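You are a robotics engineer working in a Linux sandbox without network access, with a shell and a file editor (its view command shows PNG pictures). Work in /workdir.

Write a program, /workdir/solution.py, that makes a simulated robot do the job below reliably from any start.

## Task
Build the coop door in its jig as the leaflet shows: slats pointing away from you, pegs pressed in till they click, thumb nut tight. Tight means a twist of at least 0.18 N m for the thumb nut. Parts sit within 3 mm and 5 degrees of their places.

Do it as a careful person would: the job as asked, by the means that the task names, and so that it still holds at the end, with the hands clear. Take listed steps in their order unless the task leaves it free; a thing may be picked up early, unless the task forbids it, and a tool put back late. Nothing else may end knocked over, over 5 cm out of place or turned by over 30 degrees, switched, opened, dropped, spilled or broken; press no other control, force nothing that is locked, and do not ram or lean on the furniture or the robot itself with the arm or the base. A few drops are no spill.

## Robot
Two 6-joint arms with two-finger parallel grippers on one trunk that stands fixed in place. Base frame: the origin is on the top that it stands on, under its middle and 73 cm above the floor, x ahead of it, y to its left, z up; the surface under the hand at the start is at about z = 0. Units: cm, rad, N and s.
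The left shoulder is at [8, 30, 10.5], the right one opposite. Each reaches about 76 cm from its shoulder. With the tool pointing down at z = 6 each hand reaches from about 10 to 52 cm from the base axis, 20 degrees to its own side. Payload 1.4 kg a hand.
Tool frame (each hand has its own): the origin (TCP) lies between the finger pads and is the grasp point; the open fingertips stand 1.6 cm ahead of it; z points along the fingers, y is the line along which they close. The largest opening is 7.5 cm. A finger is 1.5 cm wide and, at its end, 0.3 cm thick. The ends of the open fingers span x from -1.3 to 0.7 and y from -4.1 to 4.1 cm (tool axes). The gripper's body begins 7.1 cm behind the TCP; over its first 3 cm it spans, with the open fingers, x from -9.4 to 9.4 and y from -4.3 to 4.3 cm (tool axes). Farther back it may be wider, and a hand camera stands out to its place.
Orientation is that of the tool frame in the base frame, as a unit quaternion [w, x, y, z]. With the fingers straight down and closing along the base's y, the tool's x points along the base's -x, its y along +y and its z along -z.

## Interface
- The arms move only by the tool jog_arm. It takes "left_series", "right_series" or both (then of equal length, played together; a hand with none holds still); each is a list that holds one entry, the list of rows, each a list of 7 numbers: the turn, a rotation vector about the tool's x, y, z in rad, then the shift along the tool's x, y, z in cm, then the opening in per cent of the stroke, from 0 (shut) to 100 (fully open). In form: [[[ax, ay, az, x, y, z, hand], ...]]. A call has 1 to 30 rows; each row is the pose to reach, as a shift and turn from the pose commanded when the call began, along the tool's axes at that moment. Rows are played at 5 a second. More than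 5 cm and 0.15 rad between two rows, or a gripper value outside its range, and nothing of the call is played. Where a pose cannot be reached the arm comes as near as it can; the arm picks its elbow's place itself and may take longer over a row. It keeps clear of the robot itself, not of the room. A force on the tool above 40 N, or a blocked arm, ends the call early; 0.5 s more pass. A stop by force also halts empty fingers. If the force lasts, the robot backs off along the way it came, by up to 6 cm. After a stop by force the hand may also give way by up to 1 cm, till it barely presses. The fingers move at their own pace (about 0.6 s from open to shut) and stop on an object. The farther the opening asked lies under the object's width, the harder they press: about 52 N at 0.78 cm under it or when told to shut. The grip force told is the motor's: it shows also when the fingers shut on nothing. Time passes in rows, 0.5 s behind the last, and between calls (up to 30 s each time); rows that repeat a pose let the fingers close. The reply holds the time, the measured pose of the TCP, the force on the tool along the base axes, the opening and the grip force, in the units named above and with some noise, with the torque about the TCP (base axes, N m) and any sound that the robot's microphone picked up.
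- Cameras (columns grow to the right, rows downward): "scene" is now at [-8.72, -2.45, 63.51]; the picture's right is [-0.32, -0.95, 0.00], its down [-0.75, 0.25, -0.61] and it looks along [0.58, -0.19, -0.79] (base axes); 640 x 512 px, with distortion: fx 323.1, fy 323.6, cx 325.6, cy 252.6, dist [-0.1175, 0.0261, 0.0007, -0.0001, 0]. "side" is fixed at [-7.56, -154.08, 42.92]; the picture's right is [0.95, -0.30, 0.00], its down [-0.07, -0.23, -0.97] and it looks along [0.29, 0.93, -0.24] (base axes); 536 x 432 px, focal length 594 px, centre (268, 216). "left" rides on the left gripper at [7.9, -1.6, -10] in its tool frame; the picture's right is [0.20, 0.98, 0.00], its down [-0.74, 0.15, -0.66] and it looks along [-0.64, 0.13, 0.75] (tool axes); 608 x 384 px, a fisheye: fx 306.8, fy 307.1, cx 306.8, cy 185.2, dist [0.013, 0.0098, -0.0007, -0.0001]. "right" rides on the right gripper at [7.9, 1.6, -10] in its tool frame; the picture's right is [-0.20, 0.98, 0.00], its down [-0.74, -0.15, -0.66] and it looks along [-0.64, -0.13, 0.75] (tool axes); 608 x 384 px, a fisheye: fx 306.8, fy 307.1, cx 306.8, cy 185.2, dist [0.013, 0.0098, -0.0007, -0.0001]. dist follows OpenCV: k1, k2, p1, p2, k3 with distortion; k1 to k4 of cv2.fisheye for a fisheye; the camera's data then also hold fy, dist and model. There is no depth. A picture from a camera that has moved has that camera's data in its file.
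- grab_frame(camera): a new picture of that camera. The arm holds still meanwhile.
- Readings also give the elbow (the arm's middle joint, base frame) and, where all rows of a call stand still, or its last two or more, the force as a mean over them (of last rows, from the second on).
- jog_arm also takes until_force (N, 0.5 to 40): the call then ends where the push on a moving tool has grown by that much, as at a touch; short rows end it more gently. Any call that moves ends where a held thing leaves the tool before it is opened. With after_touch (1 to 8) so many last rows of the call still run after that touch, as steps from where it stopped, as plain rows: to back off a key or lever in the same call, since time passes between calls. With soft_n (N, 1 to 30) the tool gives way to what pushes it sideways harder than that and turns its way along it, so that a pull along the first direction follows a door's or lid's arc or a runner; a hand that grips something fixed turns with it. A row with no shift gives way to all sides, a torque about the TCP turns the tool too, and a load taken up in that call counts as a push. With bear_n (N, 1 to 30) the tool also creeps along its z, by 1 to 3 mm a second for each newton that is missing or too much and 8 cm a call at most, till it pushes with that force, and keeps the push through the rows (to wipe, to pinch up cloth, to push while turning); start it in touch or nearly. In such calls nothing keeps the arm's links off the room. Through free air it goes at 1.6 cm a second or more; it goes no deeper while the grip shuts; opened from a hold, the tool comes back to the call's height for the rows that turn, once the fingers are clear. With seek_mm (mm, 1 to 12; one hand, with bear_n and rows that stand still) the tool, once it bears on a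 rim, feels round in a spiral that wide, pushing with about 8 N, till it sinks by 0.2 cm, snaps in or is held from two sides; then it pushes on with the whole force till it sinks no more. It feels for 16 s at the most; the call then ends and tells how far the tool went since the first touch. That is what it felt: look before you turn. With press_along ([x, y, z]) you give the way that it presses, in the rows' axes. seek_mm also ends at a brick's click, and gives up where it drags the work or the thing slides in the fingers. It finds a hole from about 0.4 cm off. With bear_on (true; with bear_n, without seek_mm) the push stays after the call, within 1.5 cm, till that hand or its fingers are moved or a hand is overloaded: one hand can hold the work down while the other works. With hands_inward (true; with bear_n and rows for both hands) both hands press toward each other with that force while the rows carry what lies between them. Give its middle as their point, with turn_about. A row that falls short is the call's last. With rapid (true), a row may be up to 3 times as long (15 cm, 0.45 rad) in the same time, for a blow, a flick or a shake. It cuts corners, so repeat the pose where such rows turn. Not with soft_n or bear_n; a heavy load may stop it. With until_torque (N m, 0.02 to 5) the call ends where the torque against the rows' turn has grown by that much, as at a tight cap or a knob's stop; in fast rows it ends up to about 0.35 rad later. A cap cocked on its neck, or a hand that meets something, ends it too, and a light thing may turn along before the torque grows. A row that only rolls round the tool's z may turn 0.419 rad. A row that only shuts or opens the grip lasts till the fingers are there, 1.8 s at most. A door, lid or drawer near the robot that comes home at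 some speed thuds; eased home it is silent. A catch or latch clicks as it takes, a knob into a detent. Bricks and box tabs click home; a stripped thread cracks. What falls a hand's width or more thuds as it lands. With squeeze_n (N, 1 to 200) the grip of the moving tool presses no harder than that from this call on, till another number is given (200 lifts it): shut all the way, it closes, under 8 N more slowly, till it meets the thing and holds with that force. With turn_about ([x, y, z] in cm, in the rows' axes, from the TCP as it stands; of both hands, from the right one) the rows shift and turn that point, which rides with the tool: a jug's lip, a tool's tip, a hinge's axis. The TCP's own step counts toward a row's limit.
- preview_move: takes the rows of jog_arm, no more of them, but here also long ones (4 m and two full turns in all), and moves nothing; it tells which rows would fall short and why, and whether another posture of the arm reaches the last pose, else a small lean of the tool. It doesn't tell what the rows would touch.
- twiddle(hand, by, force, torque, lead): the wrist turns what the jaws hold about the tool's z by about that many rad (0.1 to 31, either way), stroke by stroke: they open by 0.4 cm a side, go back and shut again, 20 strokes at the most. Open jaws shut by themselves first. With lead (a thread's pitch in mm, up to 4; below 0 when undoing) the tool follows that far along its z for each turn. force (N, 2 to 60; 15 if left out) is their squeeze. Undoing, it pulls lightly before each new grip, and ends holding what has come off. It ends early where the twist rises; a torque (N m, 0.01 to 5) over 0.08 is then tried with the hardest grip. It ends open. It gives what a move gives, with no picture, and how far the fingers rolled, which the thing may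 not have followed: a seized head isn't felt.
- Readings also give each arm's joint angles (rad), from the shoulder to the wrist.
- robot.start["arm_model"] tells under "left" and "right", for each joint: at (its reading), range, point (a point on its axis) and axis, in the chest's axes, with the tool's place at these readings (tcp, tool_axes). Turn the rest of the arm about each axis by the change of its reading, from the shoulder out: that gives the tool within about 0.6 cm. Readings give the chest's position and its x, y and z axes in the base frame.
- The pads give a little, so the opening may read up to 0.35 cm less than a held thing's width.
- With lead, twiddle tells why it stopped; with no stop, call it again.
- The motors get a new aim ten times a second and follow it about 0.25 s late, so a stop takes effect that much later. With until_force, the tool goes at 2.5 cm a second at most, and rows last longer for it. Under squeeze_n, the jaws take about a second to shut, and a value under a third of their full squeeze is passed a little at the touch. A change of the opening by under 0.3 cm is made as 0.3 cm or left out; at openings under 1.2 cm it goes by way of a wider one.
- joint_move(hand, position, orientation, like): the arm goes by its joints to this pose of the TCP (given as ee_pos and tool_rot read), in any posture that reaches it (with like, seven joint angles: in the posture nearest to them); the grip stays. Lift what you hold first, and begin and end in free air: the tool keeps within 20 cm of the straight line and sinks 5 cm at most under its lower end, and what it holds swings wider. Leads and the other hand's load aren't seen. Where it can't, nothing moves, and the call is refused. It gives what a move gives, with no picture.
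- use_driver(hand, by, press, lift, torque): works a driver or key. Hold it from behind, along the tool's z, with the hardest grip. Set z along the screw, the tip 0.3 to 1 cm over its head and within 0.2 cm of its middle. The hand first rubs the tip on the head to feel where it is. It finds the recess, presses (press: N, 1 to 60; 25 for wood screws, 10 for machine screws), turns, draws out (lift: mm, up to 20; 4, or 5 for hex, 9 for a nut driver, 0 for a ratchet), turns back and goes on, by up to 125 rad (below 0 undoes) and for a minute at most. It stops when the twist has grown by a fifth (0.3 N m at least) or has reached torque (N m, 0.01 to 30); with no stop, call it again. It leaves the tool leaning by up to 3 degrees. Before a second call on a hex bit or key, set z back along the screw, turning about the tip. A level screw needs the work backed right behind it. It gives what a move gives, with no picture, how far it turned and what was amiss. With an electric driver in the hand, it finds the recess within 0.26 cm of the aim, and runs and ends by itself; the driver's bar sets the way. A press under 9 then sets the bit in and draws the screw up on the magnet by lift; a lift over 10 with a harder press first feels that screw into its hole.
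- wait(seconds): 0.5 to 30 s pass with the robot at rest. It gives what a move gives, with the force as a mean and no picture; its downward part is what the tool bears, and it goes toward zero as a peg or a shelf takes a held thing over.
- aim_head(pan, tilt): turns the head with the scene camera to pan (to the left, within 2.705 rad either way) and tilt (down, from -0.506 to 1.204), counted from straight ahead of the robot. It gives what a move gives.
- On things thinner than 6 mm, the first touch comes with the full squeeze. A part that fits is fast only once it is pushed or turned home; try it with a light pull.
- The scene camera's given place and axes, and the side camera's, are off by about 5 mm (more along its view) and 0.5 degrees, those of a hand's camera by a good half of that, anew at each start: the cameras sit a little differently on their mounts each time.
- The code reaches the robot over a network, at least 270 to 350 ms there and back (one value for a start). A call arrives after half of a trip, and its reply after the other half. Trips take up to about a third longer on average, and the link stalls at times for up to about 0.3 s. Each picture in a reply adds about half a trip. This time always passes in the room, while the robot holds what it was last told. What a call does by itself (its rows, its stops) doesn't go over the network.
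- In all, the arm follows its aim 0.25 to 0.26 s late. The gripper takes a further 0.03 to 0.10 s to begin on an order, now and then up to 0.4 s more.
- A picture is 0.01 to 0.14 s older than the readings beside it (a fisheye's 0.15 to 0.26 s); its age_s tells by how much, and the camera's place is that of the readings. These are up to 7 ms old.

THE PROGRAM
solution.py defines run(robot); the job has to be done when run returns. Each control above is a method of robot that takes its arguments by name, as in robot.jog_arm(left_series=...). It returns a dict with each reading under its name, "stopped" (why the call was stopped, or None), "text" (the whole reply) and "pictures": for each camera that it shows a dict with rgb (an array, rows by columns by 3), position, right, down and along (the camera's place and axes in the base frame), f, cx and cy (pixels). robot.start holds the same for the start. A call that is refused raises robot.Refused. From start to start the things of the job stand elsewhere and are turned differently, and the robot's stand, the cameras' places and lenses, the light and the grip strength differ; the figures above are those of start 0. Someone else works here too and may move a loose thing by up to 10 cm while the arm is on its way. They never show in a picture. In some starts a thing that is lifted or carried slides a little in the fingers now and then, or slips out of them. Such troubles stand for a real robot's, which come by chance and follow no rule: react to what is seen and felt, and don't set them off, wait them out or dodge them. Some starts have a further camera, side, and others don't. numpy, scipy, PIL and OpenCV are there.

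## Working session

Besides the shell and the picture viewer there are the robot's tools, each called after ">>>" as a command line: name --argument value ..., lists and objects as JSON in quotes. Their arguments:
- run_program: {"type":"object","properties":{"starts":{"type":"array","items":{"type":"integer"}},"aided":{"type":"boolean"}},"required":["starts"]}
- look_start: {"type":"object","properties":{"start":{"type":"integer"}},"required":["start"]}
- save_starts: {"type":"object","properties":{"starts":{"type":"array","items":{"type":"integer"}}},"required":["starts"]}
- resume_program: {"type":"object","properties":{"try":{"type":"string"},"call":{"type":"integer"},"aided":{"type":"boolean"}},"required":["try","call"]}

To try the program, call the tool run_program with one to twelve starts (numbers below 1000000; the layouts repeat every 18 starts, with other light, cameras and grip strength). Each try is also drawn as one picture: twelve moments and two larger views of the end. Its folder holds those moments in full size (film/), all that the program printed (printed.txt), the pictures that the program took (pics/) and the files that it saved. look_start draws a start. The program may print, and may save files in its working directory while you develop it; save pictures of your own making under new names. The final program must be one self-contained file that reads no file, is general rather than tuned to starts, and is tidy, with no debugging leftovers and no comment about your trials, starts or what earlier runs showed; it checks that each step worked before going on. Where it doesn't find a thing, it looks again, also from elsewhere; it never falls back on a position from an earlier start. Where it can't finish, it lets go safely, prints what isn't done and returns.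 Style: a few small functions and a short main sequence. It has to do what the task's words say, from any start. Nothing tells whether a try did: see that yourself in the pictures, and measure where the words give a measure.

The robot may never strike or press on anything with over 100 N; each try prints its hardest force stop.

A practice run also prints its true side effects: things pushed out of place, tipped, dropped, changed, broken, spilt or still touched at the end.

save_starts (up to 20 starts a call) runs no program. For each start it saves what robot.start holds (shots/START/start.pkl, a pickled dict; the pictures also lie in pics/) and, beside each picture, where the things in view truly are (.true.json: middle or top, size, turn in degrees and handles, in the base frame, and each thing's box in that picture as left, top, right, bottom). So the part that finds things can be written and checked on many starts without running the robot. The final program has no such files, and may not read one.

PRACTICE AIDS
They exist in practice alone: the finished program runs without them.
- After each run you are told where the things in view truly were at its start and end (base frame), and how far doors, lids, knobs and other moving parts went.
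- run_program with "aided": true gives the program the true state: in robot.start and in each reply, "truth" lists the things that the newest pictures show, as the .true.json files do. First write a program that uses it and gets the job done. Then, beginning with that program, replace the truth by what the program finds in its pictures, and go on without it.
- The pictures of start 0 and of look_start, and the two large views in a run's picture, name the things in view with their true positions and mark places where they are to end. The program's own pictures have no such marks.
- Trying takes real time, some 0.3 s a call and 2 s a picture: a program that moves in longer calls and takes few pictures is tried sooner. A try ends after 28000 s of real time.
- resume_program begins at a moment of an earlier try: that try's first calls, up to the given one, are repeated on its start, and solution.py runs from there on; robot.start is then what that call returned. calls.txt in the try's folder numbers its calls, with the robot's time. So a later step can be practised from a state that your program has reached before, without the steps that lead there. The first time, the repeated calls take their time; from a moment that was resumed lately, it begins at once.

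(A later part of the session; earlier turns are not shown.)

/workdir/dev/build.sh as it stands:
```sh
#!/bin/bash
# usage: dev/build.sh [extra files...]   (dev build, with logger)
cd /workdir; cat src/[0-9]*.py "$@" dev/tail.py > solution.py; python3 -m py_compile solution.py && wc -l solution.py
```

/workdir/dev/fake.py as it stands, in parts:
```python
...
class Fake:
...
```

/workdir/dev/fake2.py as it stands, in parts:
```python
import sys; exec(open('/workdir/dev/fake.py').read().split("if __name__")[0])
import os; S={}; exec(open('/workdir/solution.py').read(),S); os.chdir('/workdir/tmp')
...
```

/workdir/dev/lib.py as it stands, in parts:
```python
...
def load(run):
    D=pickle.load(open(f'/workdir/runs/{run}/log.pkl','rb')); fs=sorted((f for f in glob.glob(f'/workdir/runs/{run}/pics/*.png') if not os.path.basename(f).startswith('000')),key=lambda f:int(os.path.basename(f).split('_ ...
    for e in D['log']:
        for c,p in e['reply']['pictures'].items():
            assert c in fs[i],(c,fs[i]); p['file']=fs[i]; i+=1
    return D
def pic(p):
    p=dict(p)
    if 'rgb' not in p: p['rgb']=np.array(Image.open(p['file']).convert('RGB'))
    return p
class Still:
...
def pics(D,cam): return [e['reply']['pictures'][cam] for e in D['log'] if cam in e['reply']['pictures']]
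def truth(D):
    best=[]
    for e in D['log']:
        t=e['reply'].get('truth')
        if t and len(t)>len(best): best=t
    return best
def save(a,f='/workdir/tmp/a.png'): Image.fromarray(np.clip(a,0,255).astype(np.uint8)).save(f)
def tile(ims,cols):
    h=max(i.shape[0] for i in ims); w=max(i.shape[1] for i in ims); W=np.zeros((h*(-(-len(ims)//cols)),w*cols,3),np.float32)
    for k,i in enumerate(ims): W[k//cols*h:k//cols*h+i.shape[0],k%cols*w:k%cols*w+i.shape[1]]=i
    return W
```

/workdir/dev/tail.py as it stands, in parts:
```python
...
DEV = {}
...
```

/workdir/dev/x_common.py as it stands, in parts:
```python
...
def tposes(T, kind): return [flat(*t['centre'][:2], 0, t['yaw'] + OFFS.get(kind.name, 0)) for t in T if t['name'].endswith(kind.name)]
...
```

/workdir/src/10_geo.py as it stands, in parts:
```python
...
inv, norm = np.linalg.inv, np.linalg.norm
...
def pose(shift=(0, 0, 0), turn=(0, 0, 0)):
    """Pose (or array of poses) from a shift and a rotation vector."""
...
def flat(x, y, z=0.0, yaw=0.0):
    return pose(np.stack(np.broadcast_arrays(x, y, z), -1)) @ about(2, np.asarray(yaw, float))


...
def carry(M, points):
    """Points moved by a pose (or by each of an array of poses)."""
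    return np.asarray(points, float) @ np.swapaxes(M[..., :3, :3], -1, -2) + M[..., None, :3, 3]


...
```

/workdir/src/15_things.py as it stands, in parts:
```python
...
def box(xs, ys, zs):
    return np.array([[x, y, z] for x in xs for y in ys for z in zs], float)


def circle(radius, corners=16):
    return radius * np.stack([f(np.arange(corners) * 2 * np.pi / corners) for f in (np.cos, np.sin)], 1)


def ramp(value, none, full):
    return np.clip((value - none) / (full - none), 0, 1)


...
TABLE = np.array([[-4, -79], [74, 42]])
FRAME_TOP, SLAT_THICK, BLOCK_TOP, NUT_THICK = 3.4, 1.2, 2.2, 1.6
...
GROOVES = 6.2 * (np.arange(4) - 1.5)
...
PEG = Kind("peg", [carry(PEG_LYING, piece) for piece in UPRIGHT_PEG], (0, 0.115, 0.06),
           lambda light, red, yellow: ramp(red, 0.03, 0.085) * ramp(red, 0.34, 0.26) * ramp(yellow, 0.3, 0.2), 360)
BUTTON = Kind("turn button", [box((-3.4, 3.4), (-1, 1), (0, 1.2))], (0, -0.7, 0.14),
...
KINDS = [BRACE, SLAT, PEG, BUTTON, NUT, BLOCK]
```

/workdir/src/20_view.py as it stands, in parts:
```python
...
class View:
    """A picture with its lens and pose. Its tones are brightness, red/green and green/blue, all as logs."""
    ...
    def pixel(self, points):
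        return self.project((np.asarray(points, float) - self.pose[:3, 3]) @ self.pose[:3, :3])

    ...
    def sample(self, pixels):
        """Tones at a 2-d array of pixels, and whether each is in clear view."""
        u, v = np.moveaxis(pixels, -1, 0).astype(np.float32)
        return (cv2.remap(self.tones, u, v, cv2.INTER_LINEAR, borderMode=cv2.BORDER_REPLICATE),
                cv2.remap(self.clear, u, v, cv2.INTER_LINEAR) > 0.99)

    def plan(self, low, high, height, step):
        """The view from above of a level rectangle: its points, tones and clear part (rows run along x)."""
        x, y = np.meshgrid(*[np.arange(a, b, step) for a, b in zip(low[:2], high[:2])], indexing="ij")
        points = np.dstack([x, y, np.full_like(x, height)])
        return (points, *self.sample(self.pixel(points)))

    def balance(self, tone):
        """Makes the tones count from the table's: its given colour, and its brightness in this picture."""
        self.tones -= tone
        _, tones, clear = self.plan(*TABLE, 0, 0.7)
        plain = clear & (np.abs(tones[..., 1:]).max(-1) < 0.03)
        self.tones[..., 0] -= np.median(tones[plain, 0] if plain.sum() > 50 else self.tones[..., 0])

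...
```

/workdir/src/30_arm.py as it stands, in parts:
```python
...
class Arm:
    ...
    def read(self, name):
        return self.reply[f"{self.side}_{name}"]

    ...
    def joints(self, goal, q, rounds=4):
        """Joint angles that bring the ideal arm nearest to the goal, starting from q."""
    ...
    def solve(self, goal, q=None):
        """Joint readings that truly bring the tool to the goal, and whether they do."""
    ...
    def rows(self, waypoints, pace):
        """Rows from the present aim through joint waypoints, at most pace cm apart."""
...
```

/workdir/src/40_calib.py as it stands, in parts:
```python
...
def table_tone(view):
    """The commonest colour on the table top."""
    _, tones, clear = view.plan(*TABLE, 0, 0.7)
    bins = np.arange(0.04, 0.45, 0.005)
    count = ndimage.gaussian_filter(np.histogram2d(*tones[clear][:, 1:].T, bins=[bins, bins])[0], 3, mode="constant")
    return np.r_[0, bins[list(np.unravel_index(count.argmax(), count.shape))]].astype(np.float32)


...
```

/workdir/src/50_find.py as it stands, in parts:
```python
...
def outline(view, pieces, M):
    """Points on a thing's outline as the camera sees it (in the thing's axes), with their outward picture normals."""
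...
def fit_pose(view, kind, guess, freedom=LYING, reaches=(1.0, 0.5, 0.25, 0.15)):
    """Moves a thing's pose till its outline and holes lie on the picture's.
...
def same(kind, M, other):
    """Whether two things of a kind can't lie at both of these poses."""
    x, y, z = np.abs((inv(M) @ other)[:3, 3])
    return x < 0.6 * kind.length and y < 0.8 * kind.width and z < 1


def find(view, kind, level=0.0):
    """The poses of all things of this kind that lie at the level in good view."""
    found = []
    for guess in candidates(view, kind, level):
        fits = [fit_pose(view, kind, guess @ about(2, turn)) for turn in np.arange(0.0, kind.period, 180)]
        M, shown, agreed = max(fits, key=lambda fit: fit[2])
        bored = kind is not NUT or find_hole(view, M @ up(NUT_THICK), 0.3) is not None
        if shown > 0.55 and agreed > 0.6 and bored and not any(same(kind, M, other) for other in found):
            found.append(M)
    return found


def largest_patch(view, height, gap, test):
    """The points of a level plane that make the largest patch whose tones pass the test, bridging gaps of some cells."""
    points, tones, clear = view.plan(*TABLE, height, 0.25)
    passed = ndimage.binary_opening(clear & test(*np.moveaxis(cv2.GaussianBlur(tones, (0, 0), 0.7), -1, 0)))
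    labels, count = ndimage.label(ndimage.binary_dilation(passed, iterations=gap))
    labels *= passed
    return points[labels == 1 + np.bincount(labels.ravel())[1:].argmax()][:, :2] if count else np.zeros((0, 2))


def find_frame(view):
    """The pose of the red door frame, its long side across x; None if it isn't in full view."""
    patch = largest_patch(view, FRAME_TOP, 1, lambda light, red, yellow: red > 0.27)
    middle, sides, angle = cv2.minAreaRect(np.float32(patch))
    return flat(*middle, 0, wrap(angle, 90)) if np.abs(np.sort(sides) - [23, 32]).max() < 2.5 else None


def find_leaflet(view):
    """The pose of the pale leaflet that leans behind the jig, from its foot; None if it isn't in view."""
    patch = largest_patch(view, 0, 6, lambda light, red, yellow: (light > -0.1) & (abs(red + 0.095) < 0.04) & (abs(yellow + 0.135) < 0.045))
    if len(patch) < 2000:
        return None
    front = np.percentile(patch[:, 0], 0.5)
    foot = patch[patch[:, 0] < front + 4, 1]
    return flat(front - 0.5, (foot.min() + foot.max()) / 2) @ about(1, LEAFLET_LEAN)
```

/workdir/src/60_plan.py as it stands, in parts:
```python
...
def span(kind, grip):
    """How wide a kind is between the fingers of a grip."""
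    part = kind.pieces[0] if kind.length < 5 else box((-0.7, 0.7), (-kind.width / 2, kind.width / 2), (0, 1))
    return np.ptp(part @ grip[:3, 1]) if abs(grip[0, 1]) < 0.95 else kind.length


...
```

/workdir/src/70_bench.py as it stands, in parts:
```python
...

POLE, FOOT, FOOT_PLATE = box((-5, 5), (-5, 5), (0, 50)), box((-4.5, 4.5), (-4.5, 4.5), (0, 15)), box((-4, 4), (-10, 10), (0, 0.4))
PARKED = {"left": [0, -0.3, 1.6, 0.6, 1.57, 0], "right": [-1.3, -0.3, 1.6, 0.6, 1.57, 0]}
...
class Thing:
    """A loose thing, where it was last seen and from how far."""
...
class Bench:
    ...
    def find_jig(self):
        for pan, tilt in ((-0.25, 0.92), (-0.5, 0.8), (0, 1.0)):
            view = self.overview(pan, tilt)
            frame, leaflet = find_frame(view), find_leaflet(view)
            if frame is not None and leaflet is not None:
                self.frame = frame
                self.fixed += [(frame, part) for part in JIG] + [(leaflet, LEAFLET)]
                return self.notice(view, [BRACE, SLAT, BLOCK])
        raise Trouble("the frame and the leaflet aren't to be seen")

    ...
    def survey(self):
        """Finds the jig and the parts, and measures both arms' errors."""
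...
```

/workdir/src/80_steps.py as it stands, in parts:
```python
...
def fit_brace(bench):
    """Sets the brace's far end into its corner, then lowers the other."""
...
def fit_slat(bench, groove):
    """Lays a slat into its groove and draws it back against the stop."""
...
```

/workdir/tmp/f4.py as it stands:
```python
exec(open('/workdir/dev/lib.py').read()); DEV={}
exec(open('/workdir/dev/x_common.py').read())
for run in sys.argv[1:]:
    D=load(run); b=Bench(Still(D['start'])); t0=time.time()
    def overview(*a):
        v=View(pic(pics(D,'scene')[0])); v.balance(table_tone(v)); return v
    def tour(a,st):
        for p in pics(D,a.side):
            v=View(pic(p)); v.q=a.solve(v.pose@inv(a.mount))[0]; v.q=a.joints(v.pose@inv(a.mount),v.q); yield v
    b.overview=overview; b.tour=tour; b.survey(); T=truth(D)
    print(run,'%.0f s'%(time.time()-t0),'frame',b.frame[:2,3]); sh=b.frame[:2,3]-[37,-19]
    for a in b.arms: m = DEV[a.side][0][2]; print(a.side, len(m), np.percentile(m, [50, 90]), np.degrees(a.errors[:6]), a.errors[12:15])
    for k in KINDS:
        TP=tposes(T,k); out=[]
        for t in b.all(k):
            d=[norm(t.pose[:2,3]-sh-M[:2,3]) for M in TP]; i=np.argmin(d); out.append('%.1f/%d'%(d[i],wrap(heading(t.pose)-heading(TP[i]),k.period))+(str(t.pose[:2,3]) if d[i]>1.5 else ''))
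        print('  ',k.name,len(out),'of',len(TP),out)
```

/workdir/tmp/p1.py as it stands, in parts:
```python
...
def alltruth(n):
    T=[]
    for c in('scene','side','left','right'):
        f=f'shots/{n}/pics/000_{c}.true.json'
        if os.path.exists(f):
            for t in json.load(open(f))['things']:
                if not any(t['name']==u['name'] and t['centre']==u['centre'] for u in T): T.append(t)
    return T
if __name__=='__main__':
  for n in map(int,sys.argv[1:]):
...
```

View /workdir/tmp/a.png

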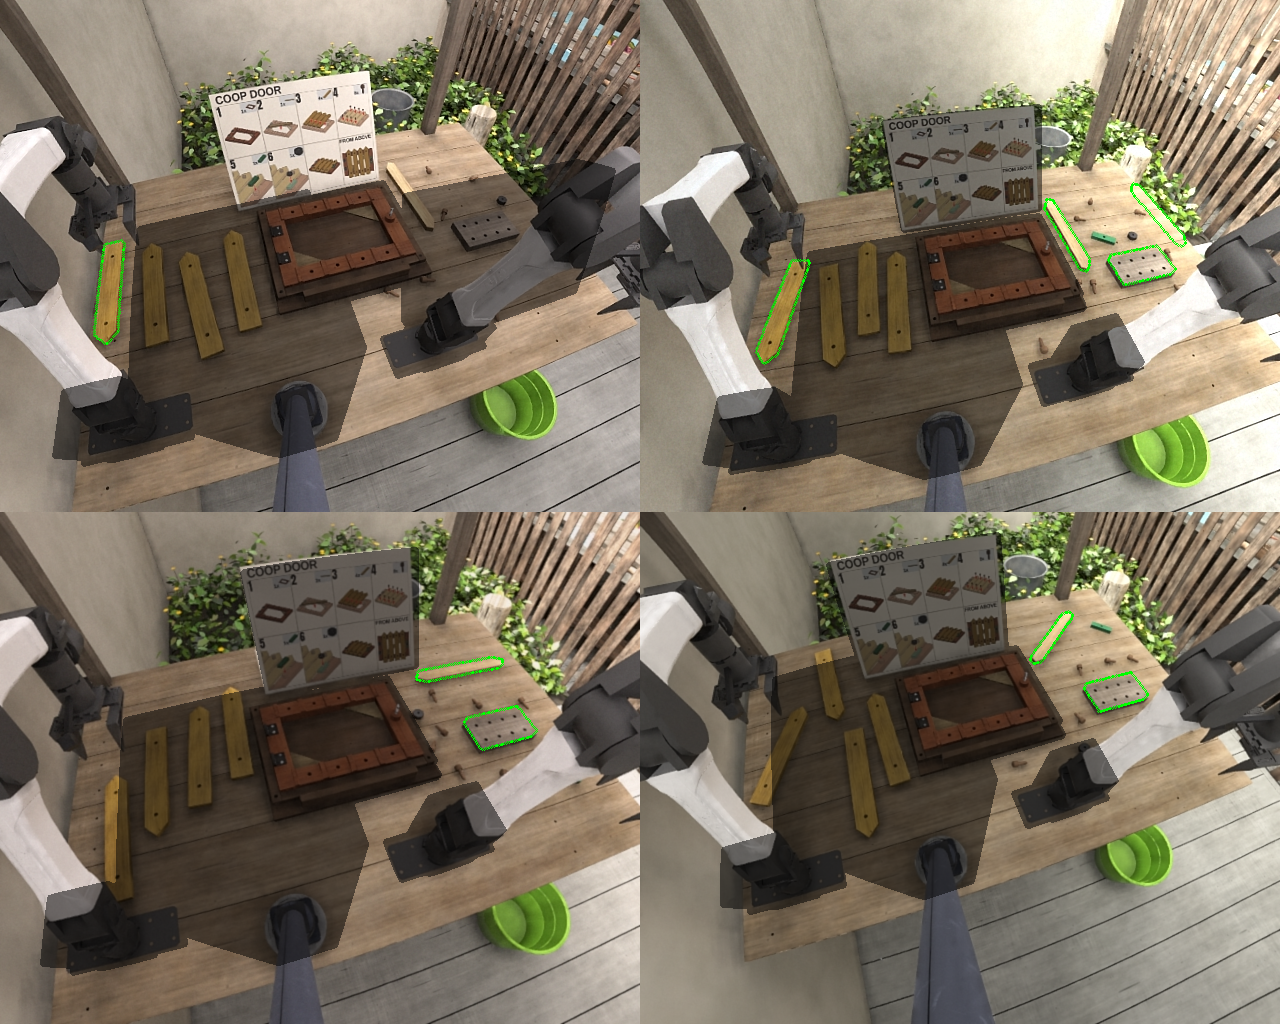

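```bash
cd /workdir && cat > dev/ed.py <<'E'
def sub(f,a,b):
    f='/workdir/'+f; s=open(f).read(); assert s.count(a)==1,(f,s.count(a),a); open(f,'w').write(s.replace(a,b))
E
python3 - <<'E'
exec(open('dev/ed.py').read())
sub('src/70_bench.py','box((-5, 5), (-5, 5), (0, 50))','box((-5, 5), (-5, 5), (0, 12))')
f='src/50_find.py'
sub(f,'def largest_patch(view, height, gap, test):','def largest_patch(view, low, height, gap, test):')
sub(f,'view.plan(*TABLE, height, 0.25)','view.plan(low, TABLE[1], height, 0.25)')
sub(f,'largest_patch(view, FRAME_TOP, 1,','largest_patch(view, TABLE[0], FRAME_TOP, 1,')
sub(f,'def find_leaflet(view):','def find_leaflet(view, frame):')
sub(f,'patch = largest_patch(view, 0, 6, lambda','patch = largest_patch(view, frame[:2, 3] + [13, -45], 0, 6,\n                          lambda')
sub('src/70_bench.py','''            frame, leaflet = find_frame(view), find_leaflet(view)
            if frame is not None and leaflet is not None:''','''            frame = find_frame(view)
            leaflet = None if frame is None else find_leaflet(view, frame)
            if leaflet is not None:''')
E
export OMP_NUM_THREADS=1; (timeout 550 python3 tmp/f4.py 009_start2 009_start16 > tmp/o1.txt 2>&1 &  timeout 550 python3 tmp/f4.py 009_start8 009_start17 > tmp/o2.txt 2>&1; wait); cat tmp/o1.txt tmp/o2.txt
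```

```text
009_start2 23 s frame [ 37.75 -18.62]
right 118 [0.3  0.57] [ 0.53 -0.05 -0.22  0.42  1.84  1.02] [ 0.94  0.6  -0.38]
left 48 [0.29 0.52] [-0.02 -0.    0.13 -1.31  0.62  2.12] [ 0.48 -0.09 -0.35]
   brace 1 of 1 ['0.7/0']
   slat 4 of 4 ['0.5/0', '0.4/0', '0.4/0', '0.4/0']
   peg 11 of 8 ['13.2/-148[ 52.09 -41.4 ]', '12.8/-138[ 55.18 -41.35]', '10.0/12[ 54.47 -44.18]', '0.1/0', '0.1/0', '0.0/0', '0.0/0', '0.2/0', '0.0/2', '0.1/0', '0.0/-2']
   turn button 1 of 1 ['0.1/0']
   thumb nut 1 of 1 ['0.1/0']
   peg block 1 of 1 ['0.2/0']
009_start16 25 s frame [ 36.5 -19. ]
right 107 [0.27 0.61] [-0.02  0.77 -0.44 -1.27 -0.42  5.29] [-1.13 -0.42 -0.39]
left 64 [0.86 2.54] [ 0.1  -0.04 -3.73  9.93  0.38  5.3 ] [ 2.21  0.62 -1.96]
   brace 2 of 1 ['0.4/1', '34.0/0[ 45.77 -77.04]']
   slat 4 of 4 ['0.3/0', '0.1/0', '0.3/0', '0.2/1']
   peg 14 of 8 ['45.5/166[45.21  9.17]', '9.1/-54[ 52.41 -41.87]', '8.2/-46[ 48.99 -41.87]', '0.1/-78', '2.4/-175[ 49.05 -47.73]', '0.1/1', '0.1/0', '6.0/-69[ 50.38 -44.44]', '0.0/2', '0.2/0', '0.1/0', '0.1/0', '0.1/0', '2.3/173[ 11.48 -23.51]']
   turn button 1 of 1 ['0.1/1']
   thumb nut 1 of 1 ['0.1/3']
   peg block 1 of 1 ['0.3/0']
009_start8 26 s frame [ 37.12 -18.5 ]
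right 113 [0.31 0.73] [-0.04  0.34 -0.45  1.22 -0.17 -1.37] [ 0.57  0.68 -0.5 ]
left 80 [0.38 0.84] [ 0.08 -0.17  0.12  4.74  0.37 -1.19] [ 2.28  0.9  -0.78]
   brace 1 of 1 ['1.5/-1[ 50.86 -60.08]']
   slat 4 of 4 ['0.6/0', '0.7/0', '0.7/0', '0.8/0']
   peg 11 of 8 ['14.3/67[ 49.05 -65.8 ]', '0.0/0', '14.7/103[ 49.2  -70.73]', '5.8/78[ 49.04 -46.39]', '0.1/0', '0.1/0', '0.1/0', '0.1/0', '0.1/0', '0.1/0', '0.0/0']
   turn button 1 of 1 ['0.2/0']
   thumb nut 1 of 1 ['0.1/-2']
   peg block 1 of 1 ['0.3/0']
009_start17 23 s frame [ 37.12 -19.25]
right 122 [0.29 0.56] [ 0.2   0.49  0.06 -0.84  0.69 -0.05] [-0.1  -0.16 -0.18]
left 57 [0.34 0.62] [ 0.28  0.16 -0.61  0.73  1.5  -1.39] [ 0.31 -0.7  -0.37]
   brace 1 of 1 ['0.5/-2']
   slat 4 of 4 ['0.3/0', '0.4/0', '0.4/0', '0.1/0']
   peg 11 of 8 ['20.4/-142[ 60.33 -59.79]', '17.9/-51[ 57.02 -56.05]', '0.1/1', '0.0/0', '12.3/-87[ 46.16 -42.61]', '0.1/0', '0.0/0', '0.1/0', '0.0/0', '0.1/0', '0.1/0']
   turn button 1 of 1 ['0.5/0']
   thumb nut 1 of 1 ['0.0/0']
   peg block 1 of 1 ['0.2/0']
```

```bash
cd /workdir && cat > tmp/f6.py <<'E'
exec(open('/workdir/dev/lib.py').read()); DEV={}
exec(open('/workdir/dev/x_common.py').read())
OUT={}
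for run in ('009_start2','009_start16','009_start8','009_start17'):
    D=load(run); b=Bench(Still(D['start'])); VV=[]
    def overview(*a):
        v=View(pic(pics(D,'scene')[0])); v.balance(table_tone(v)); return v
    def tour(a,st):
        for p in pics(D,a.side):
            v=View(pic(p)); v.q=a.solve(v.pose@inv(a.mount))[0]; v.q=a.joints(v.pose@inv(a.mount),v.q)
            if a.side=='right': VV.append(v)
            yield v
    b.overview=overview; b.tour=tour; b.survey(); OUT[run]=(VV,truth(D),b.frame[:2,3]-[37,-19])
pickle.dump(OUT,open('tmp/views2.pkl','wb'))
E
python3 tmp/f6.py; cat > tmp/f7.py <<'E'
exec(open('/workdir/dev/lib.py').read()); DEV={}
exec(open('/workdir/dev/x_common.py').read())
OUT=pickle.load(open('tmp/views2.pkl','rb')); rows=[]; ims=[]
for run,(V,T,sh) in OUT.items():
    TP=tposes(T,PEG)
    for v in V:
        for M in find(v,PEG):
            M,s,a=fit_pose(v,PEG,M,reaches=(.15,)); ok=min(norm(M[:2,3]-sh-t[:2,3]) for t in TP)<.5
            p,n=outline(v,PEG.pieces,M); px=v.pixel(carry(M,p)); d=norm(M[:3,3]-v.pose[:3,3]); k=v.focal[0]/d
            t,c=v.sample(px[:,None]+n[:,None]*(np.array([-.25,.35,.6])*k)[:,None]); L=PEG.likeness(*np.moveaxis(t,-1,0))
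            rows.append([ok,s,a,d,np.degrees(np.arcsin(v.pose[2,3]/d)),L[:,0][c[:,0]].mean(),L[:,1][c[:,1]].mean(),np.median(t[:,0,0]),np.median(t[:,0,1])])
            if not ok:
                im=v.rgb*(.6+.4*v.clear[...,None]); [cv2.circle(im,(int(u),int(w)),0,(0,255,0)) for u,w in px]
                ims.append(cv2.resize(cv2.getRectSubPix(im,(90,90),tuple(v.pixel(M[:3,3]))),(180,180)))
R=np.array(rows); print('ok shown agreed dist elev in out light red'); print(R[R[:,0]==0]); print(len(R)); print(np.percentile(R[R[:,0]==1],[0,2,5,10,50,90,98,100],axis=0)); save(tile(ims,8))
E
python3 tmp/f7.py
```

```text
ok shown agreed dist elev in out light red
[[ 0.    1.    0.57 41.55 34.17  0.64  0.14 -1.22  0.11]
 [ 0.    0.94  0.62 44.06 29.26  0.45  0.15 -1.02  0.07]
 [ 0.    0.59  0.6  47.46 26.55  0.61  0.23 -0.98  0.08]
 [ 0.    0.68  0.83 39.81 32.2   0.6   0.   -0.85  0.07]
 [ 0.    0.89  0.65 41.56 28.53  0.51  0.14 -1.12  0.08]
 [ 0.    0.84  0.72 43.91 26.87  0.51  0.15 -1.07  0.07]
 [ 0.    0.81  0.62 40.56 25.28  0.66  0.21 -0.64  0.07]
 [ 0.    0.75  0.65 36.52 28.32  0.65  0.14 -0.59  0.07]
 [ 0.    0.82  0.62 30.85 34.16  0.53  0.1  -0.67  0.07]
 [ 0.    1.    0.6  32.85 40.96  0.6   0.08 -0.86  0.07]
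 [ 0.    1.    0.55 45.22 28.75  0.67  0.19 -0.85  0.08]
 [ 0.    0.63  0.85 47.75 26.91  0.7   0.22 -0.89  0.09]
 [ 0.    0.58  0.78 45.12 28.61  0.83  0.26 -1.1   0.1 ]
 [ 0.    1.    0.6  46.94 27.44  0.34  0.05 -0.4   0.09]
 [ 0.    0.85  0.7  43.68 26.92  0.74  0.24 -1.01  0.09]
 [ 0.    0.75  0.65 39.63 29.94  0.92  0.36 -1.1   0.1 ]
 [ 0.    0.84  0.57 41.31 28.6   0.66  0.35 -1.09  0.1 ]
 [ 0.    0.66  0.62 34.06 35.05  0.61  0.   -0.33  0.06]
 [ 0.    0.59  0.78 25.92 57.83  0.92  0.21 -0.37  0.1 ]
 [ 0.    1.    0.61 32.46 40.79  0.68  0.09 -0.71  0.07]
 [ 0.    0.82  0.71 46.79 26.95  0.56  0.11 -0.38  0.07]
 [ 0.    0.59  0.87 30.53 46.12  0.97  0.13 -0.6   0.11]
 [ 0.    1.    0.66 46.46 31.29  0.59  0.08 -0.81  0.06]
 [ 0.    1.    0.63 43.62 30.55  0.55  0.13 -0.7   0.06]
 [ 0.    1.    0.8  41.36 29.91  0.85  0.07 -0.74  0.11]
 [ 0.    1.    0.6  43.85 28.05  0.57  0.14 -0.8   0.06]
 [ 0.    1.    0.62 26.25 57.6   0.49  0.03 -0.93  0.06]
 [ 0.    1.    0.81 49.91 26.63  0.6   0.07 -0.63  0.06]
 [ 0.    1.    0.58 46.98 28.43  0.53  0.18 -0.64  0.06]
 [ 0.    1.    0.69 46.36 27.85  0.61  0.12 -0.42  0.07]
 [ 0.    1.    0.82 45.13 28.67  0.56  0.06 -0.74  0.06]
 [ 0.    1.    0.86 54.84 25.09  0.91  0.17 -0.68  0.11]
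 [ 0.    0.88  0.68 41.29 34.27  0.56  0.06 -0.81  0.06]
 [ 0.    0.74  0.74 38.09 34.5   0.63  0.12 -0.95  0.06]
 [ 0.    0.75  0.58 38.13 31.65  0.57  0.1  -0.87  0.06]
 [ 0.    1.    0.68 35.14 41.63  0.59  0.05 -0.79  0.07]
 [ 0.    1.    0.59 35.04 38.34  0.62  0.07 -1.03  0.07]
 [ 0.    1.    0.62 35.89 28.55  0.65  0.27 -0.85  0.07]
 [ 0.    1.    0.72 53.48 25.73  0.67  0.11 -0.52  0.08]
 [ 0.    0.83  0.66 39.19 36.32  0.67  0.11 -0.9   0.07]
 [ 0.    1.    0.63 49.71 27.84  0.66  0.15 -0.58  0.08]
 [ 0.    0.88  0.7  44.63 28.55  0.7   0.19 -0.59  0.07]
 [ 0.    1.    0.64 42.79 29.9   0.66  0.12 -0.79  0.07]]
260
[[ 1.    0.55  0.82 20.33 24.75  0.82  0.   -1.    0.09]
 [ 1.    0.59  0.86 22.33 25.88  0.87  0.   -0.88  0.09]
 [ 1.    0.68  0.92 23.52 27.81  0.89  0.   -0.82  0.1 ]
 [ 1.    0.71  0.93 24.61 28.68  0.93  0.   -0.79  0.1 ]
 [ 1.    1.    1.   32.9  40.02  0.99  0.   -0.64  0.12]
 [ 1.    1.    1.   44.63 60.36  1.    0.02 -0.44  0.12]
 [ 1.    1.    1.   49.09 69.66  1.    0.06 -0.22  0.13]
 [ 1.    1.    1.   54.3  76.19  1.    0.09 -0.13  0.14]]
```

View /workdir/tmp/a.png

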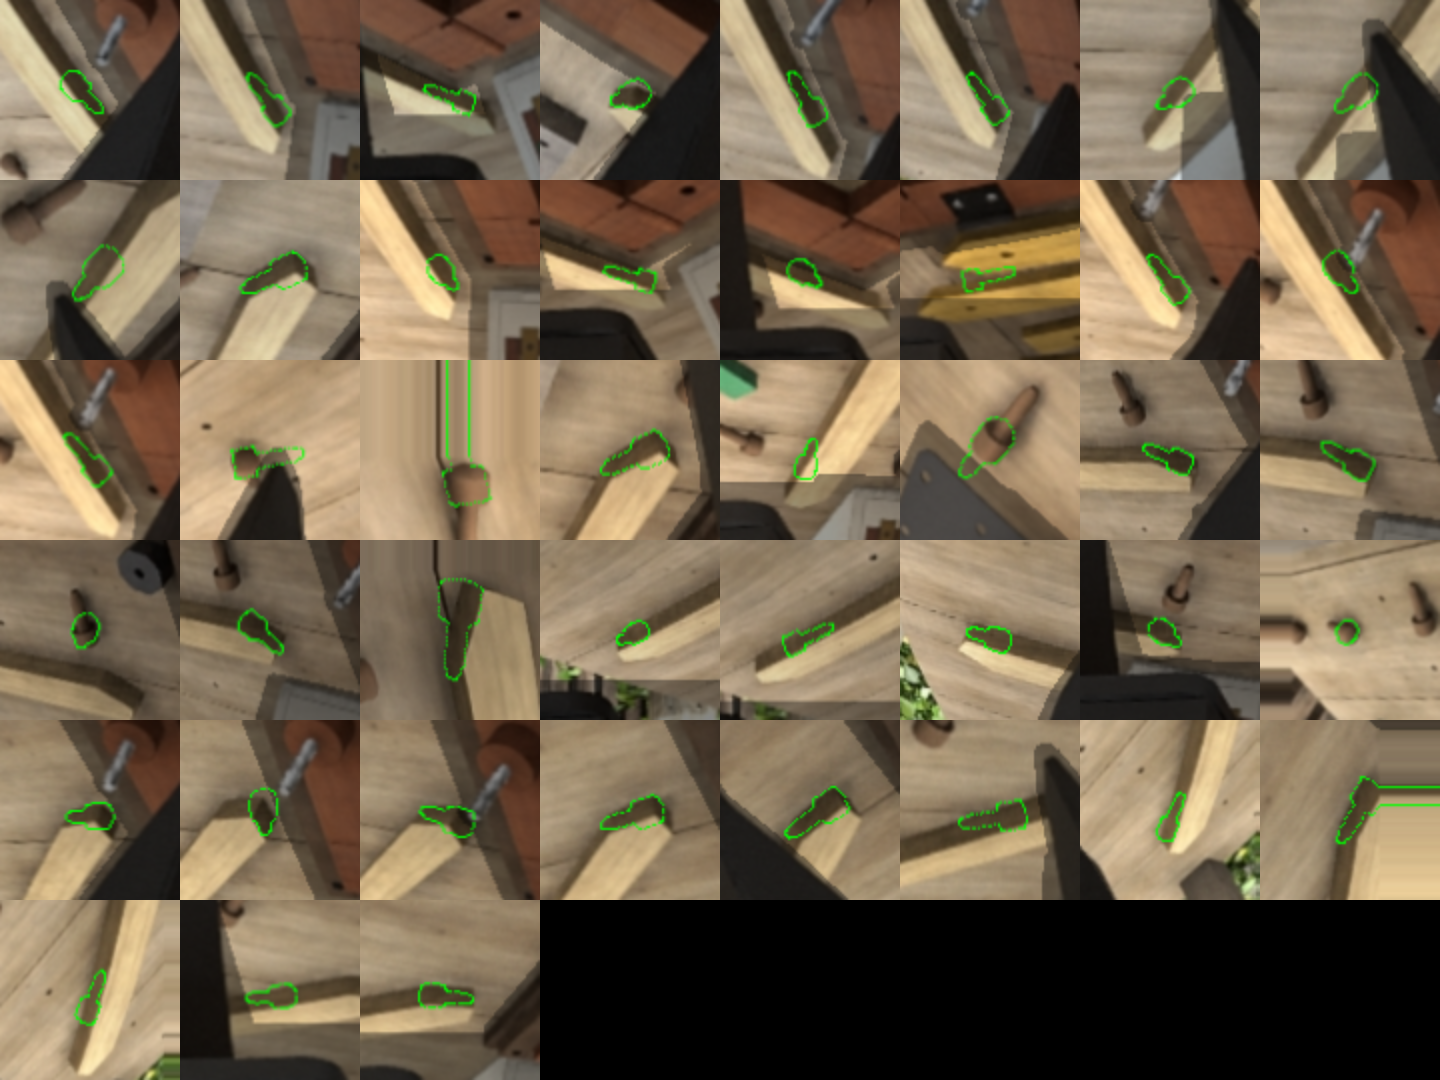

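```bash
cd /workdir && python3 - <<'E'
exec(open('dev/ed.py').read())
f='src/50_find.py'
sub(f,'if shown > 0.55 and agreed > 0.6 and bored','if shown > 0.6 and agreed > (0.84 if kind is PEG else 0.6) and bored')
sub(f,'x < 0.6 * kind.length','x < 0.7 * kind.length')
sub('src/15_things.py','ramp(red, 0.03, 0.085)','ramp(red, 0.04, 0.09)')
E
export OMP_NUM_THREADS=1; (timeout 550 python3 tmp/f4.py 009_start2 009_start16 > tmp/o1.txt 2>&1 &  timeout 550 python3 tmp/f4.py 009_start8 009_start17 > tmp/o2.txt 2>&1; wait); cat tmp/o1.txt tmp/o2.txt | grep -v block | grep 'peg\|Err'
cat > tmp/g1.py <<'E'
# dry run of the steps: kinematic fake, vision stubbed with the truth
exec(open('/workdir/tmp/p1.py').read().split("if __name__")[0]); exec(open('/workdir/dev/fake.py').read().split("if __name__")[0])
class F2(Fake):
    def jog_arm(s,**k):
        r=Fake.jog_arm(s,**k)
        for h in s.M:
            if h+'_series' in k: r[h+'_gripper_width']=max(k[h+'_series'][0][-1][6]*.075,s.w)
        return r
    def aim_head(s,**k): pass
    w=0
def setup(n):
    r=F2(n,globals()); b=Bench(r); b.find_jig(); T=alltruth(n); b.frame=flat(37,-19)
    b.things=[Thing(k,M) for k in KINDS for M in tposes(T,k)]
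    for a in b.arms: a.tone=np.float32([0,.15,.25])
    def notice(view,kinds): return list(b.things)
    b.notice=notice; return r,b
_pick=pick
def pick(bench,thing,plan):
    bench.robot.w=span(thing.kind,plan.grip)-.1; return _pick(bench,thing,plan)
if __name__=='__main__':
  for n in map(int,sys.argv[1:]):
    r,b=setup(n); t=time.time(); fit_brace(b)
    for g in GROOVES: fit_slat(b,g)
    print(n,r.rows,time.time()-t)
E
timeout 300 python3 tmp/g1.py 17 2>&1 | grep -v 'glide\|hold'; dev/build.sh dev/e3.py
```

```text
   peg 8 of 8 ['0.1/0', '0.1/0', '0.0/0', '0.0/0', '0.2/0', '0.0/2', '0.1/0', '0.0/-2']
   peg 7 of 8 ['0.1/1', '0.1/0', '0.2/0', '0.0/2', '0.1/0', '0.1/0', '0.1/0']
   peg 8 of 8 ['0.0/0', '0.1/0', '0.1/0', '0.1/0', '0.1/0', '0.1/0', '0.0/0', '0.1/0']
   peg 8 of 8 ['0.1/1', '0.0/0', '0.1/0', '0.1/0', '0.0/0', '0.1/0', '0.0/0', '0.1/0']
   pick brace [ 54.7 -51.4] -48 score 0.99 off [0. 0. 0.] width 3.099999999999999
   pick slat [34.2  5. ] 3 score 1.00 off [ 0.  0. -0.] width 4.7
   pick slat [23.9 13. ] 179 score 0.73 off [-0. -0. -0.] width 4.699999999999998
   pick slat [56.9 17.6] -176 score 0.86 off [-0.  0.  0.] width 4.699999999999998
   pick slat [24.17  8.97] 35 score 1.00 off [-0. -0. -0.] width 4.7
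   pick slat [37.7 31.4] -25 score 0.91 off [-0.  0.  0.] width 4.7
   pick slat [24.17  8.97] 20 score 1.00 off [-0.  0.  0.] width 4.7
17 1392 11.251632452011108
1222 solution.py
```

>>> run_program --starts '[2,17,16,8]' --aided true

```text
start 2: the program ran to its end; ended at 10 s after 4 calls; force stops 0; side effects: none; picture: runs/011_start2/film.png
truly, at the start (base frame, cm): pointed brace middle [46.3, -43.5, 0.8], turned 2.0 degrees; pointed slat middle [33.0, 6.4, 0.6], turned -88.0 degrees; pointed slat middle [29.4, 16.6, 0.6], turned -82.0 degrees; pointed slat middle [38.0, 37.8, 0.6], turned 91.0 degrees; pointed slat middle [34.9, 26.9, 0.6], turned -86.0 degrees; turn button middle [23.3, -73.0, 0.6], turned -154.0 degrees; wooden peg middle [54.8, -54.5, 0.7], turned -14.0 degrees; wooden peg middle [19.0, -35.6, 0.7], turned -105.0 degrees; wooden peg middle [13.7, -63.6, 0.7], turned 152.0 degrees; wooden peg middle [19.5, -64.3, 0.7], turned 101.0 degrees; wooden peg middle [47.3, -66.8, 0.7], turned -73.0 degrees; wooden peg middle [18.5, -26.0, 0.7], turned -134.0 degrees; wooden peg middle [6.6, -46.6, 0.7], turned 166.0 degrees; wooden peg middle [36.3, -49.5, 0.7], turned 138.0 degrees; thumb nut middle [36.4, -69.2, 0.8], turned -76.0 degrees; door frame middle [37.0, -19.0, 4.3], turned -90.0 degrees
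truly, at the end (base frame, cm): pointed brace middle [46.3, -43.5, 0.8], turned 2.0 degrees; pointed slat middle [33.0, 6.4, 0.6], turned -88.0 degrees; pointed slat middle [29.4, 16.6, 0.6], turned -82.0 degrees; pointed slat middle [38.0, 37.8, 0.6], turned 91.0 degrees; pointed slat middle [34.9, 26.9, 0.6], turned -86.0 degrees; turn button middle [23.3, -73.0, 0.6], turned -154.0 degrees; wooden peg middle [54.8, -54.5, 0.7], turned -14.0 degrees; wooden peg middle [19.0, -35.6, 0.7], turned -105.0 degrees; wooden peg middle [13.7, -63.6, 0.7], turned 152.0 degrees; wooden peg middle [19.5, -64.3, 0.7], turned 101.0 degrees; wooden peg middle [47.3, -66.8, 0.7], turned -73.0 degrees; wooden peg middle [18.5, -26.0, 0.7], turned -134.0 degrees; wooden peg middle [6.6, -46.6, 0.7], turned 166.0 degrees; wooden peg middle [36.3, -49.5, 0.7], turned 138.0 degrees; thumb nut middle [36.4, -69.2, 0.8], turned -76.0 degrees; peg block middle [28.0, -57.5, 1.1], turned -90.0 degrees
: invalid value encountered in scalar divide
  ret = ret.dtype.type(ret / rcount)
Traceback (most recent call last):
  File "solution.py", line 1218, in run
    try: _run(r)
         ~~~~^^^
  File "solution.py", line 1193, in run
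    bench = Bench(robot); bench.survey(); keep(bench)
                          ~~~~~~~~~~~~^^
  File "solution.py", line 982, in survey
    for view in self.measure(self.left, TABLE_VIEWS["left"], holes, 0.7):
                ~~~~~~~~~~~~^^^^^^^^^^^^^^^^^^^^^^^^^^^^^^^^^^^^^^^^^^^^
  File "solution.py", line 973, in measure
    DEV[arm.side] = calibrate(arm, views, holes, doubt), arm.errors      # DEV
                    ~~~~~~~~~^^^^^^^^^^^^^^^^^^^^^^^^^^
  File "solution.py", line 524, in calibrate
    marks, sights, tips = holes.copy(), np.zeros((0, 4)), find_fingertips(arm, views)
                                                          ~~~~~~~~~~~~~~~^^^^^^^^^^^^
  File "solution.py", line 480, in find_fingertips
    light = np.percentile([view.rgb.mean(2) for view in views], 75, axis=0)
IndexError: index -1 is out of bounds for axis 0 with size 0

calls 4 cpu 1

start 17: the program ran to its end; ended at 9 s after 4 calls; force stops 0; side effects: none; picture: runs/011_start17/film.png
truly, at the start (base frame, cm): pointed brace middle [54.7, -51.4, 0.8], turned -48.0 degrees; pointed slat middle [34.2, 5.0, 0.6], turned -87.0 degrees; pointed slat middle [23.9, 13.0, 0.6], turned 89.0 degrees; pointed slat middle [56.9, 17.6, 0.6], turned 94.0 degrees; pointed slat middle [37.7, 31.4, 0.6], turned -115.0 degrees; turn button middle [54.9, -69.7, 0.6], turned 136.0 degrees; wooden peg middle [16.5, -23.7, 0.7], turned -95.0 degrees; wooden peg middle [39.3, -52.6, 0.7], turned 164.0 degrees; wooden peg middle [15.8, -58.1, 0.7], turned 114.0 degrees; wooden peg middle [24.2, -44.0, 0.7], turned 6.0 degrees; wooden peg middle [40.3, -64.0, 0.7], turned -103.0 degrees; wooden peg middle [39.1, -71.7, 0.7], turned -135.0 degrees; wooden peg middle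 [12.2, -71.7, 0.7], turned -116.0 degrees; wooden peg middle [17.9, -69.4, 0.7], turned -12.0 degrees; thumb nut middle [15.3, -40.4, 0.8], turned 44.0 degrees; peg block middle [28.0, -57.5, 1.1], turned -90.0 degrees
truly, at the end (base frame, cm): pointed brace middle [54.7, -51.4, 0.8], turned -48.0 degrees; pointed slat middle [34.2, 5.0, 0.6], turned -87.0 degrees; pointed slat middle [23.9, 13.0, 0.6], turned 89.0 degrees; pointed slat middle [56.9, 17.6, 0.6], turned 94.0 degrees; pointed slat middle [37.7, 31.4, 0.6], turned -115.0 degrees; turn button middle [54.9, -69.7, 0.6], turned 136.0 degrees; wooden peg middle [16.5, -23.7, 0.7], turned -95.0 degrees; wooden peg middle [39.3, -52.6, 0.7], turned 164.0 degrees; wooden peg middle [15.8, -58.1, 0.7], turned 114.0 degrees; wooden peg middle [24.2, -44.0, 0.7], turned 6.0 degrees; wooden peg middle [40.3, -64.0, 0.7], turned -103.0 degrees; wooden peg middle [39.1, -71.7, 0.7], turned -135.0 degrees; wooden peg middle [12.2, -71.7, 0.7], turned -116.0 degrees; wooden peg middle [17.9, -69.4, 0.7], turned -12.0 degrees; thumb nut middle [15.3, -40.4, 0.8], turned 44.0 degrees; peg block middle [28.0, -57.5, 1.1], turned -90.0 degrees
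: invalid value encountered in scalar divide
  ret = ret.dtype.type(ret / rcount)
Traceback (most recent call last):
  File "solution.py", line 1218, in run
    try: _run(r)
         ~~~~^^^
  File "solution.py", line 1193, in run
    bench = Bench(robot); bench.survey(); keep(bench)
                          ~~~~~~~~~~~~^^
  File "solution.py", line 982, in survey
    for view in self.measure(self.left, TABLE_VIEWS["left"], holes, 0.7):
                ~~~~~~~~~~~~^^^^^^^^^^^^^^^^^^^^^^^^^^^^^^^^^^^^^^^^^^^^
  File "solution.py", line 973, in measure
    DEV[arm.side] = calibrate(arm, views, holes, doubt), arm.errors      # DEV
                    ~~~~~~~~~^^^^^^^^^^^^^^^^^^^^^^^^^^
  File "solution.py", line 524, in calibrate
    marks, sights, tips = holes.copy(), np.zeros((0, 4)), find_fingertips(arm, views)
                                                          ~~~~~~~~~~~~~~~^^^^^^^^^^^^
  File "solution.py", line 480, in find_fingertips
    light = np.percentile([view.rgb.mean(2) for view in views], 75, axis=0)
IndexError: index -1 is out of bounds for axis 0 with size 0

calls 4 cpu 1

start 16: the program ran to its end; ended at 9 s after 4 calls; force stops 0; side effects: none; picture: runs/011_start16/film.png
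truly, at the start (base frame, cm): pointed brace middle [44.6, -43.1, 0.8], turned -1.0 degrees; pointed slat middle [33.5, 5.8, 0.6], turned -93.0 degrees; pointed slat middle [39.2, 12.9, 0.6], turned -90.0 degrees; pointed slat middle [32.6, 21.7, 0.6], turned 96.0 degrees; pointed slat middle [36.2, 33.7, 0.6], turned 80.0 degrees; turn button middle [40.4, -53.3, 0.6], turned -37.0 degrees; wooden peg middle [19.5, -64.2, 0.7], turned -11.0 degrees; wooden peg middle [30.4, -69.2, 0.7], turned 174.0 degrees; wooden peg middle [56.4, -57.7, 0.7], turned -38.0 degrees; wooden peg middle [25.7, -42.3, 0.7], turned 167.0 degrees; wooden peg middle [26.7, -38.7, 0.6], turned -115.0 degrees; wooden peg middle [14.3, -23.8, 0.7], turned -5.0 degrees; wooden peg middle [47.8, -71.2, 0.7], turned -115.0 degrees; wooden peg middle [49.0, -50.1, 0.7], turned -107.0 degrees; thumb nut middle [39.0, -62.2, 0.8], turned -154.0 degrees; peg block middle [28.0, -57.5, 1.1], turned -90.0 degrees
truly, at the end (base frame, cm): pointed brace middle [44.6, -43.1, 0.8], turned -1.0 degrees; pointed slat middle [33.5, 5.8, 0.6], turned -93.0 degrees; pointed slat middle [39.2, 12.9, 0.6], turned -90.0 degrees; pointed slat middle [32.6, 21.7, 0.6], turned 96.0 degrees; pointed slat middle [36.2, 33.7, 0.6], turned 80.0 degrees; turn button middle [40.4, -53.3, 0.6], turned -37.0 degrees; wooden peg middle [19.5, -64.2, 0.7], turned -11.0 degrees; wooden peg middle [30.4, -69.2, 0.7], turned 174.0 degrees; wooden peg middle [56.4, -57.7, 0.7], turned -38.0 degrees; wooden peg middle [25.7, -42.3, 0.7], turned 167.0 degrees; wooden peg middle [26.7, -38.7, 0.6], turned -115.0 degrees; wooden peg middle [14.3, -23.8, 0.7], turned -5.0 degrees; wooden peg middle [47.8, -71.2, 0.7], turned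 -115.0 degrees; wooden peg middle [49.0, -50.1, 0.7], turned -107.0 degrees; thumb nut middle [39.0, -62.2, 0.8], turned -154.0 degrees; peg block middle [28.0, -57.5, 1.1], turned -90.0 degrees
: invalid value encountered in scalar divide
  ret = ret.dtype.type(ret / rcount)
Traceback (most recent call last):
  File "solution.py", line 1218, in run
    try: _run(r)
         ~~~~^^^
  File "solution.py", line 1193, in run
    bench = Bench(robot); bench.survey(); keep(bench)
                          ~~~~~~~~~~~~^^
  File "solution.py", line 982, in survey
    for view in self.measure(self.left, TABLE_VIEWS["left"], holes, 0.7):
                ~~~~~~~~~~~~^^^^^^^^^^^^^^^^^^^^^^^^^^^^^^^^^^^^^^^^^^^^
  File "solution.py", line 973, in measure
    DEV[arm.side] = calibrate(arm, views, holes, doubt), arm.errors      # DEV
                    ~~~~~~~~~^^^^^^^^^^^^^^^^^^^^^^^^^^
  File "solution.py", line 524, in calibrate
    marks, sights, tips = holes.copy(), np.zeros((0, 4)), find_fingertips(arm, views)
                                                          ~~~~~~~~~~~~~~~^^^^^^^^^^^^
  File "solution.py", line 480, in find_fingertips
    light = np.percentile([view.rgb.mean(2) for view in views], 75, axis=0)
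IndexError: index -1 is out of bounds for axis 0 with size 0

calls 4 cpu 1

start 8: the program ran to its end; ended at 9 s after 4 calls; force stops 0; side effects: none; picture: runs/011_start8/film.png
truly, at the start (base frame, cm): pointed brace middle [50.1, -59.2, 0.8], turned -89.0 degrees; pointed slat middle [46.5, 3.6, 0.6], turned -92.0 degrees; pointed slat middle [42.1, 12.6, 0.6], turned -94.0 degrees; pointed slat middle [37.6, 22.6, 0.6], turned 89.0 degrees; pointed slat middle [26.6, 30.9, 0.6], turned -87.0 degrees; turn button middle [12.0, -66.1, 0.6], turned 153.0 degrees; wooden peg middle [43.1, -47.2, 0.7], turned 179.0 degrees; wooden peg middle [32.3, -43.7, 0.7], turned 12.0 degrees; wooden peg middle [16.7, -52.8, 0.7], turned -111.0 degrees; wooden peg middle [34.4, -70.2, 0.7], turned -170.0 degrees; wooden peg middle [37.9, -57.2, 0.7], turned 0.0 degrees; wooden peg middle [18.7, -63.7, 0.7], turned 138.0 degrees; wooden peg middle [28.5, -39.5, 0.7], turned -43.0 degrees; wooden peg middle [20.1, -42.3, 0.7], turned -176.0 degrees; thumb nut middle [38.1, -40.1, 0.8], turned 54.0 degrees; peg block middle [28.0, -57.5, 1.1], turned -90.0 degrees
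truly, at the end (base frame, cm): pointed brace middle [50.1, -59.2, 0.8], turned -89.0 degrees; pointed slat middle [46.5, 3.6, 0.6], turned -92.0 degrees; pointed slat middle [42.1, 12.6, 0.6], turned -94.0 degrees; pointed slat middle [37.6, 22.6, 0.6], turned 89.0 degrees; pointed slat middle [26.6, 30.9, 0.6], turned -87.0 degrees; turn button middle [12.0, -66.1, 0.6], turned 153.0 degrees; wooden peg middle [43.1, -47.2, 0.7], turned 179.0 degrees; wooden peg middle [32.3, -43.7, 0.7], turned 12.0 degrees; wooden peg middle [16.7, -52.8, 0.7], turned -111.0 degrees; wooden peg middle [34.4, -70.2, 0.7], turned -170.0 degrees; wooden peg middle [37.9, -57.2, 0.7], turned 0.0 degrees; wooden peg middle [18.7, -63.7, 0.7], turned 138.0 degrees; wooden peg middle [28.5, -39.5, 0.7], turned -43.0 degrees; wooden peg middle [20.1, -42.3, 0.7], turned -176.0 degrees; thumb nut middle [38.1, -40.1, 0.8], turned 54.0 degrees; peg block middle [28.0, -57.5, 1.1], turned -90.0 degrees
: invalid value encountered in scalar divide
  ret = ret.dtype.type(ret / rcount)
Traceback (most recent call last):
  File "solution.py", line 1218, in run
    try: _run(r)
         ~~~~^^^
  File "solution.py", line 1193, in run
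    bench = Bench(robot); bench.survey(); keep(bench)
                          ~~~~~~~~~~~~^^
  File "solution.py", line 982, in survey
    for view in self.measure(self.left, TABLE_VIEWS["left"], holes, 0.7):
                ~~~~~~~~~~~~^^^^^^^^^^^^^^^^^^^^^^^^^^^^^^^^^^^^^^^^^^^^
  File "solution.py", line 973, in measure
    DEV[arm.side] = calibrate(arm, views, holes, doubt), arm.errors      # DEV
                    ~~~~~~~~~^^^^^^^^^^^^^^^^^^^^^^^^^^
  File "solution.py", line 524, in calibrate
    marks, sights, tips = holes.copy(), np.zeros((0, 4)), find_fingertips(arm, views)
                                                          ~~~~~~~~~~~~~~~^^^^^^^^^^^^
  File "solution.py", line 480, in find_fingertips
    light = np.percentile([view.rgb.mean(2) for view in views], 75, axis=0)
IndexError: index -1 is out of bounds for axis 0 with size 0

calls 4 cpu 1
```

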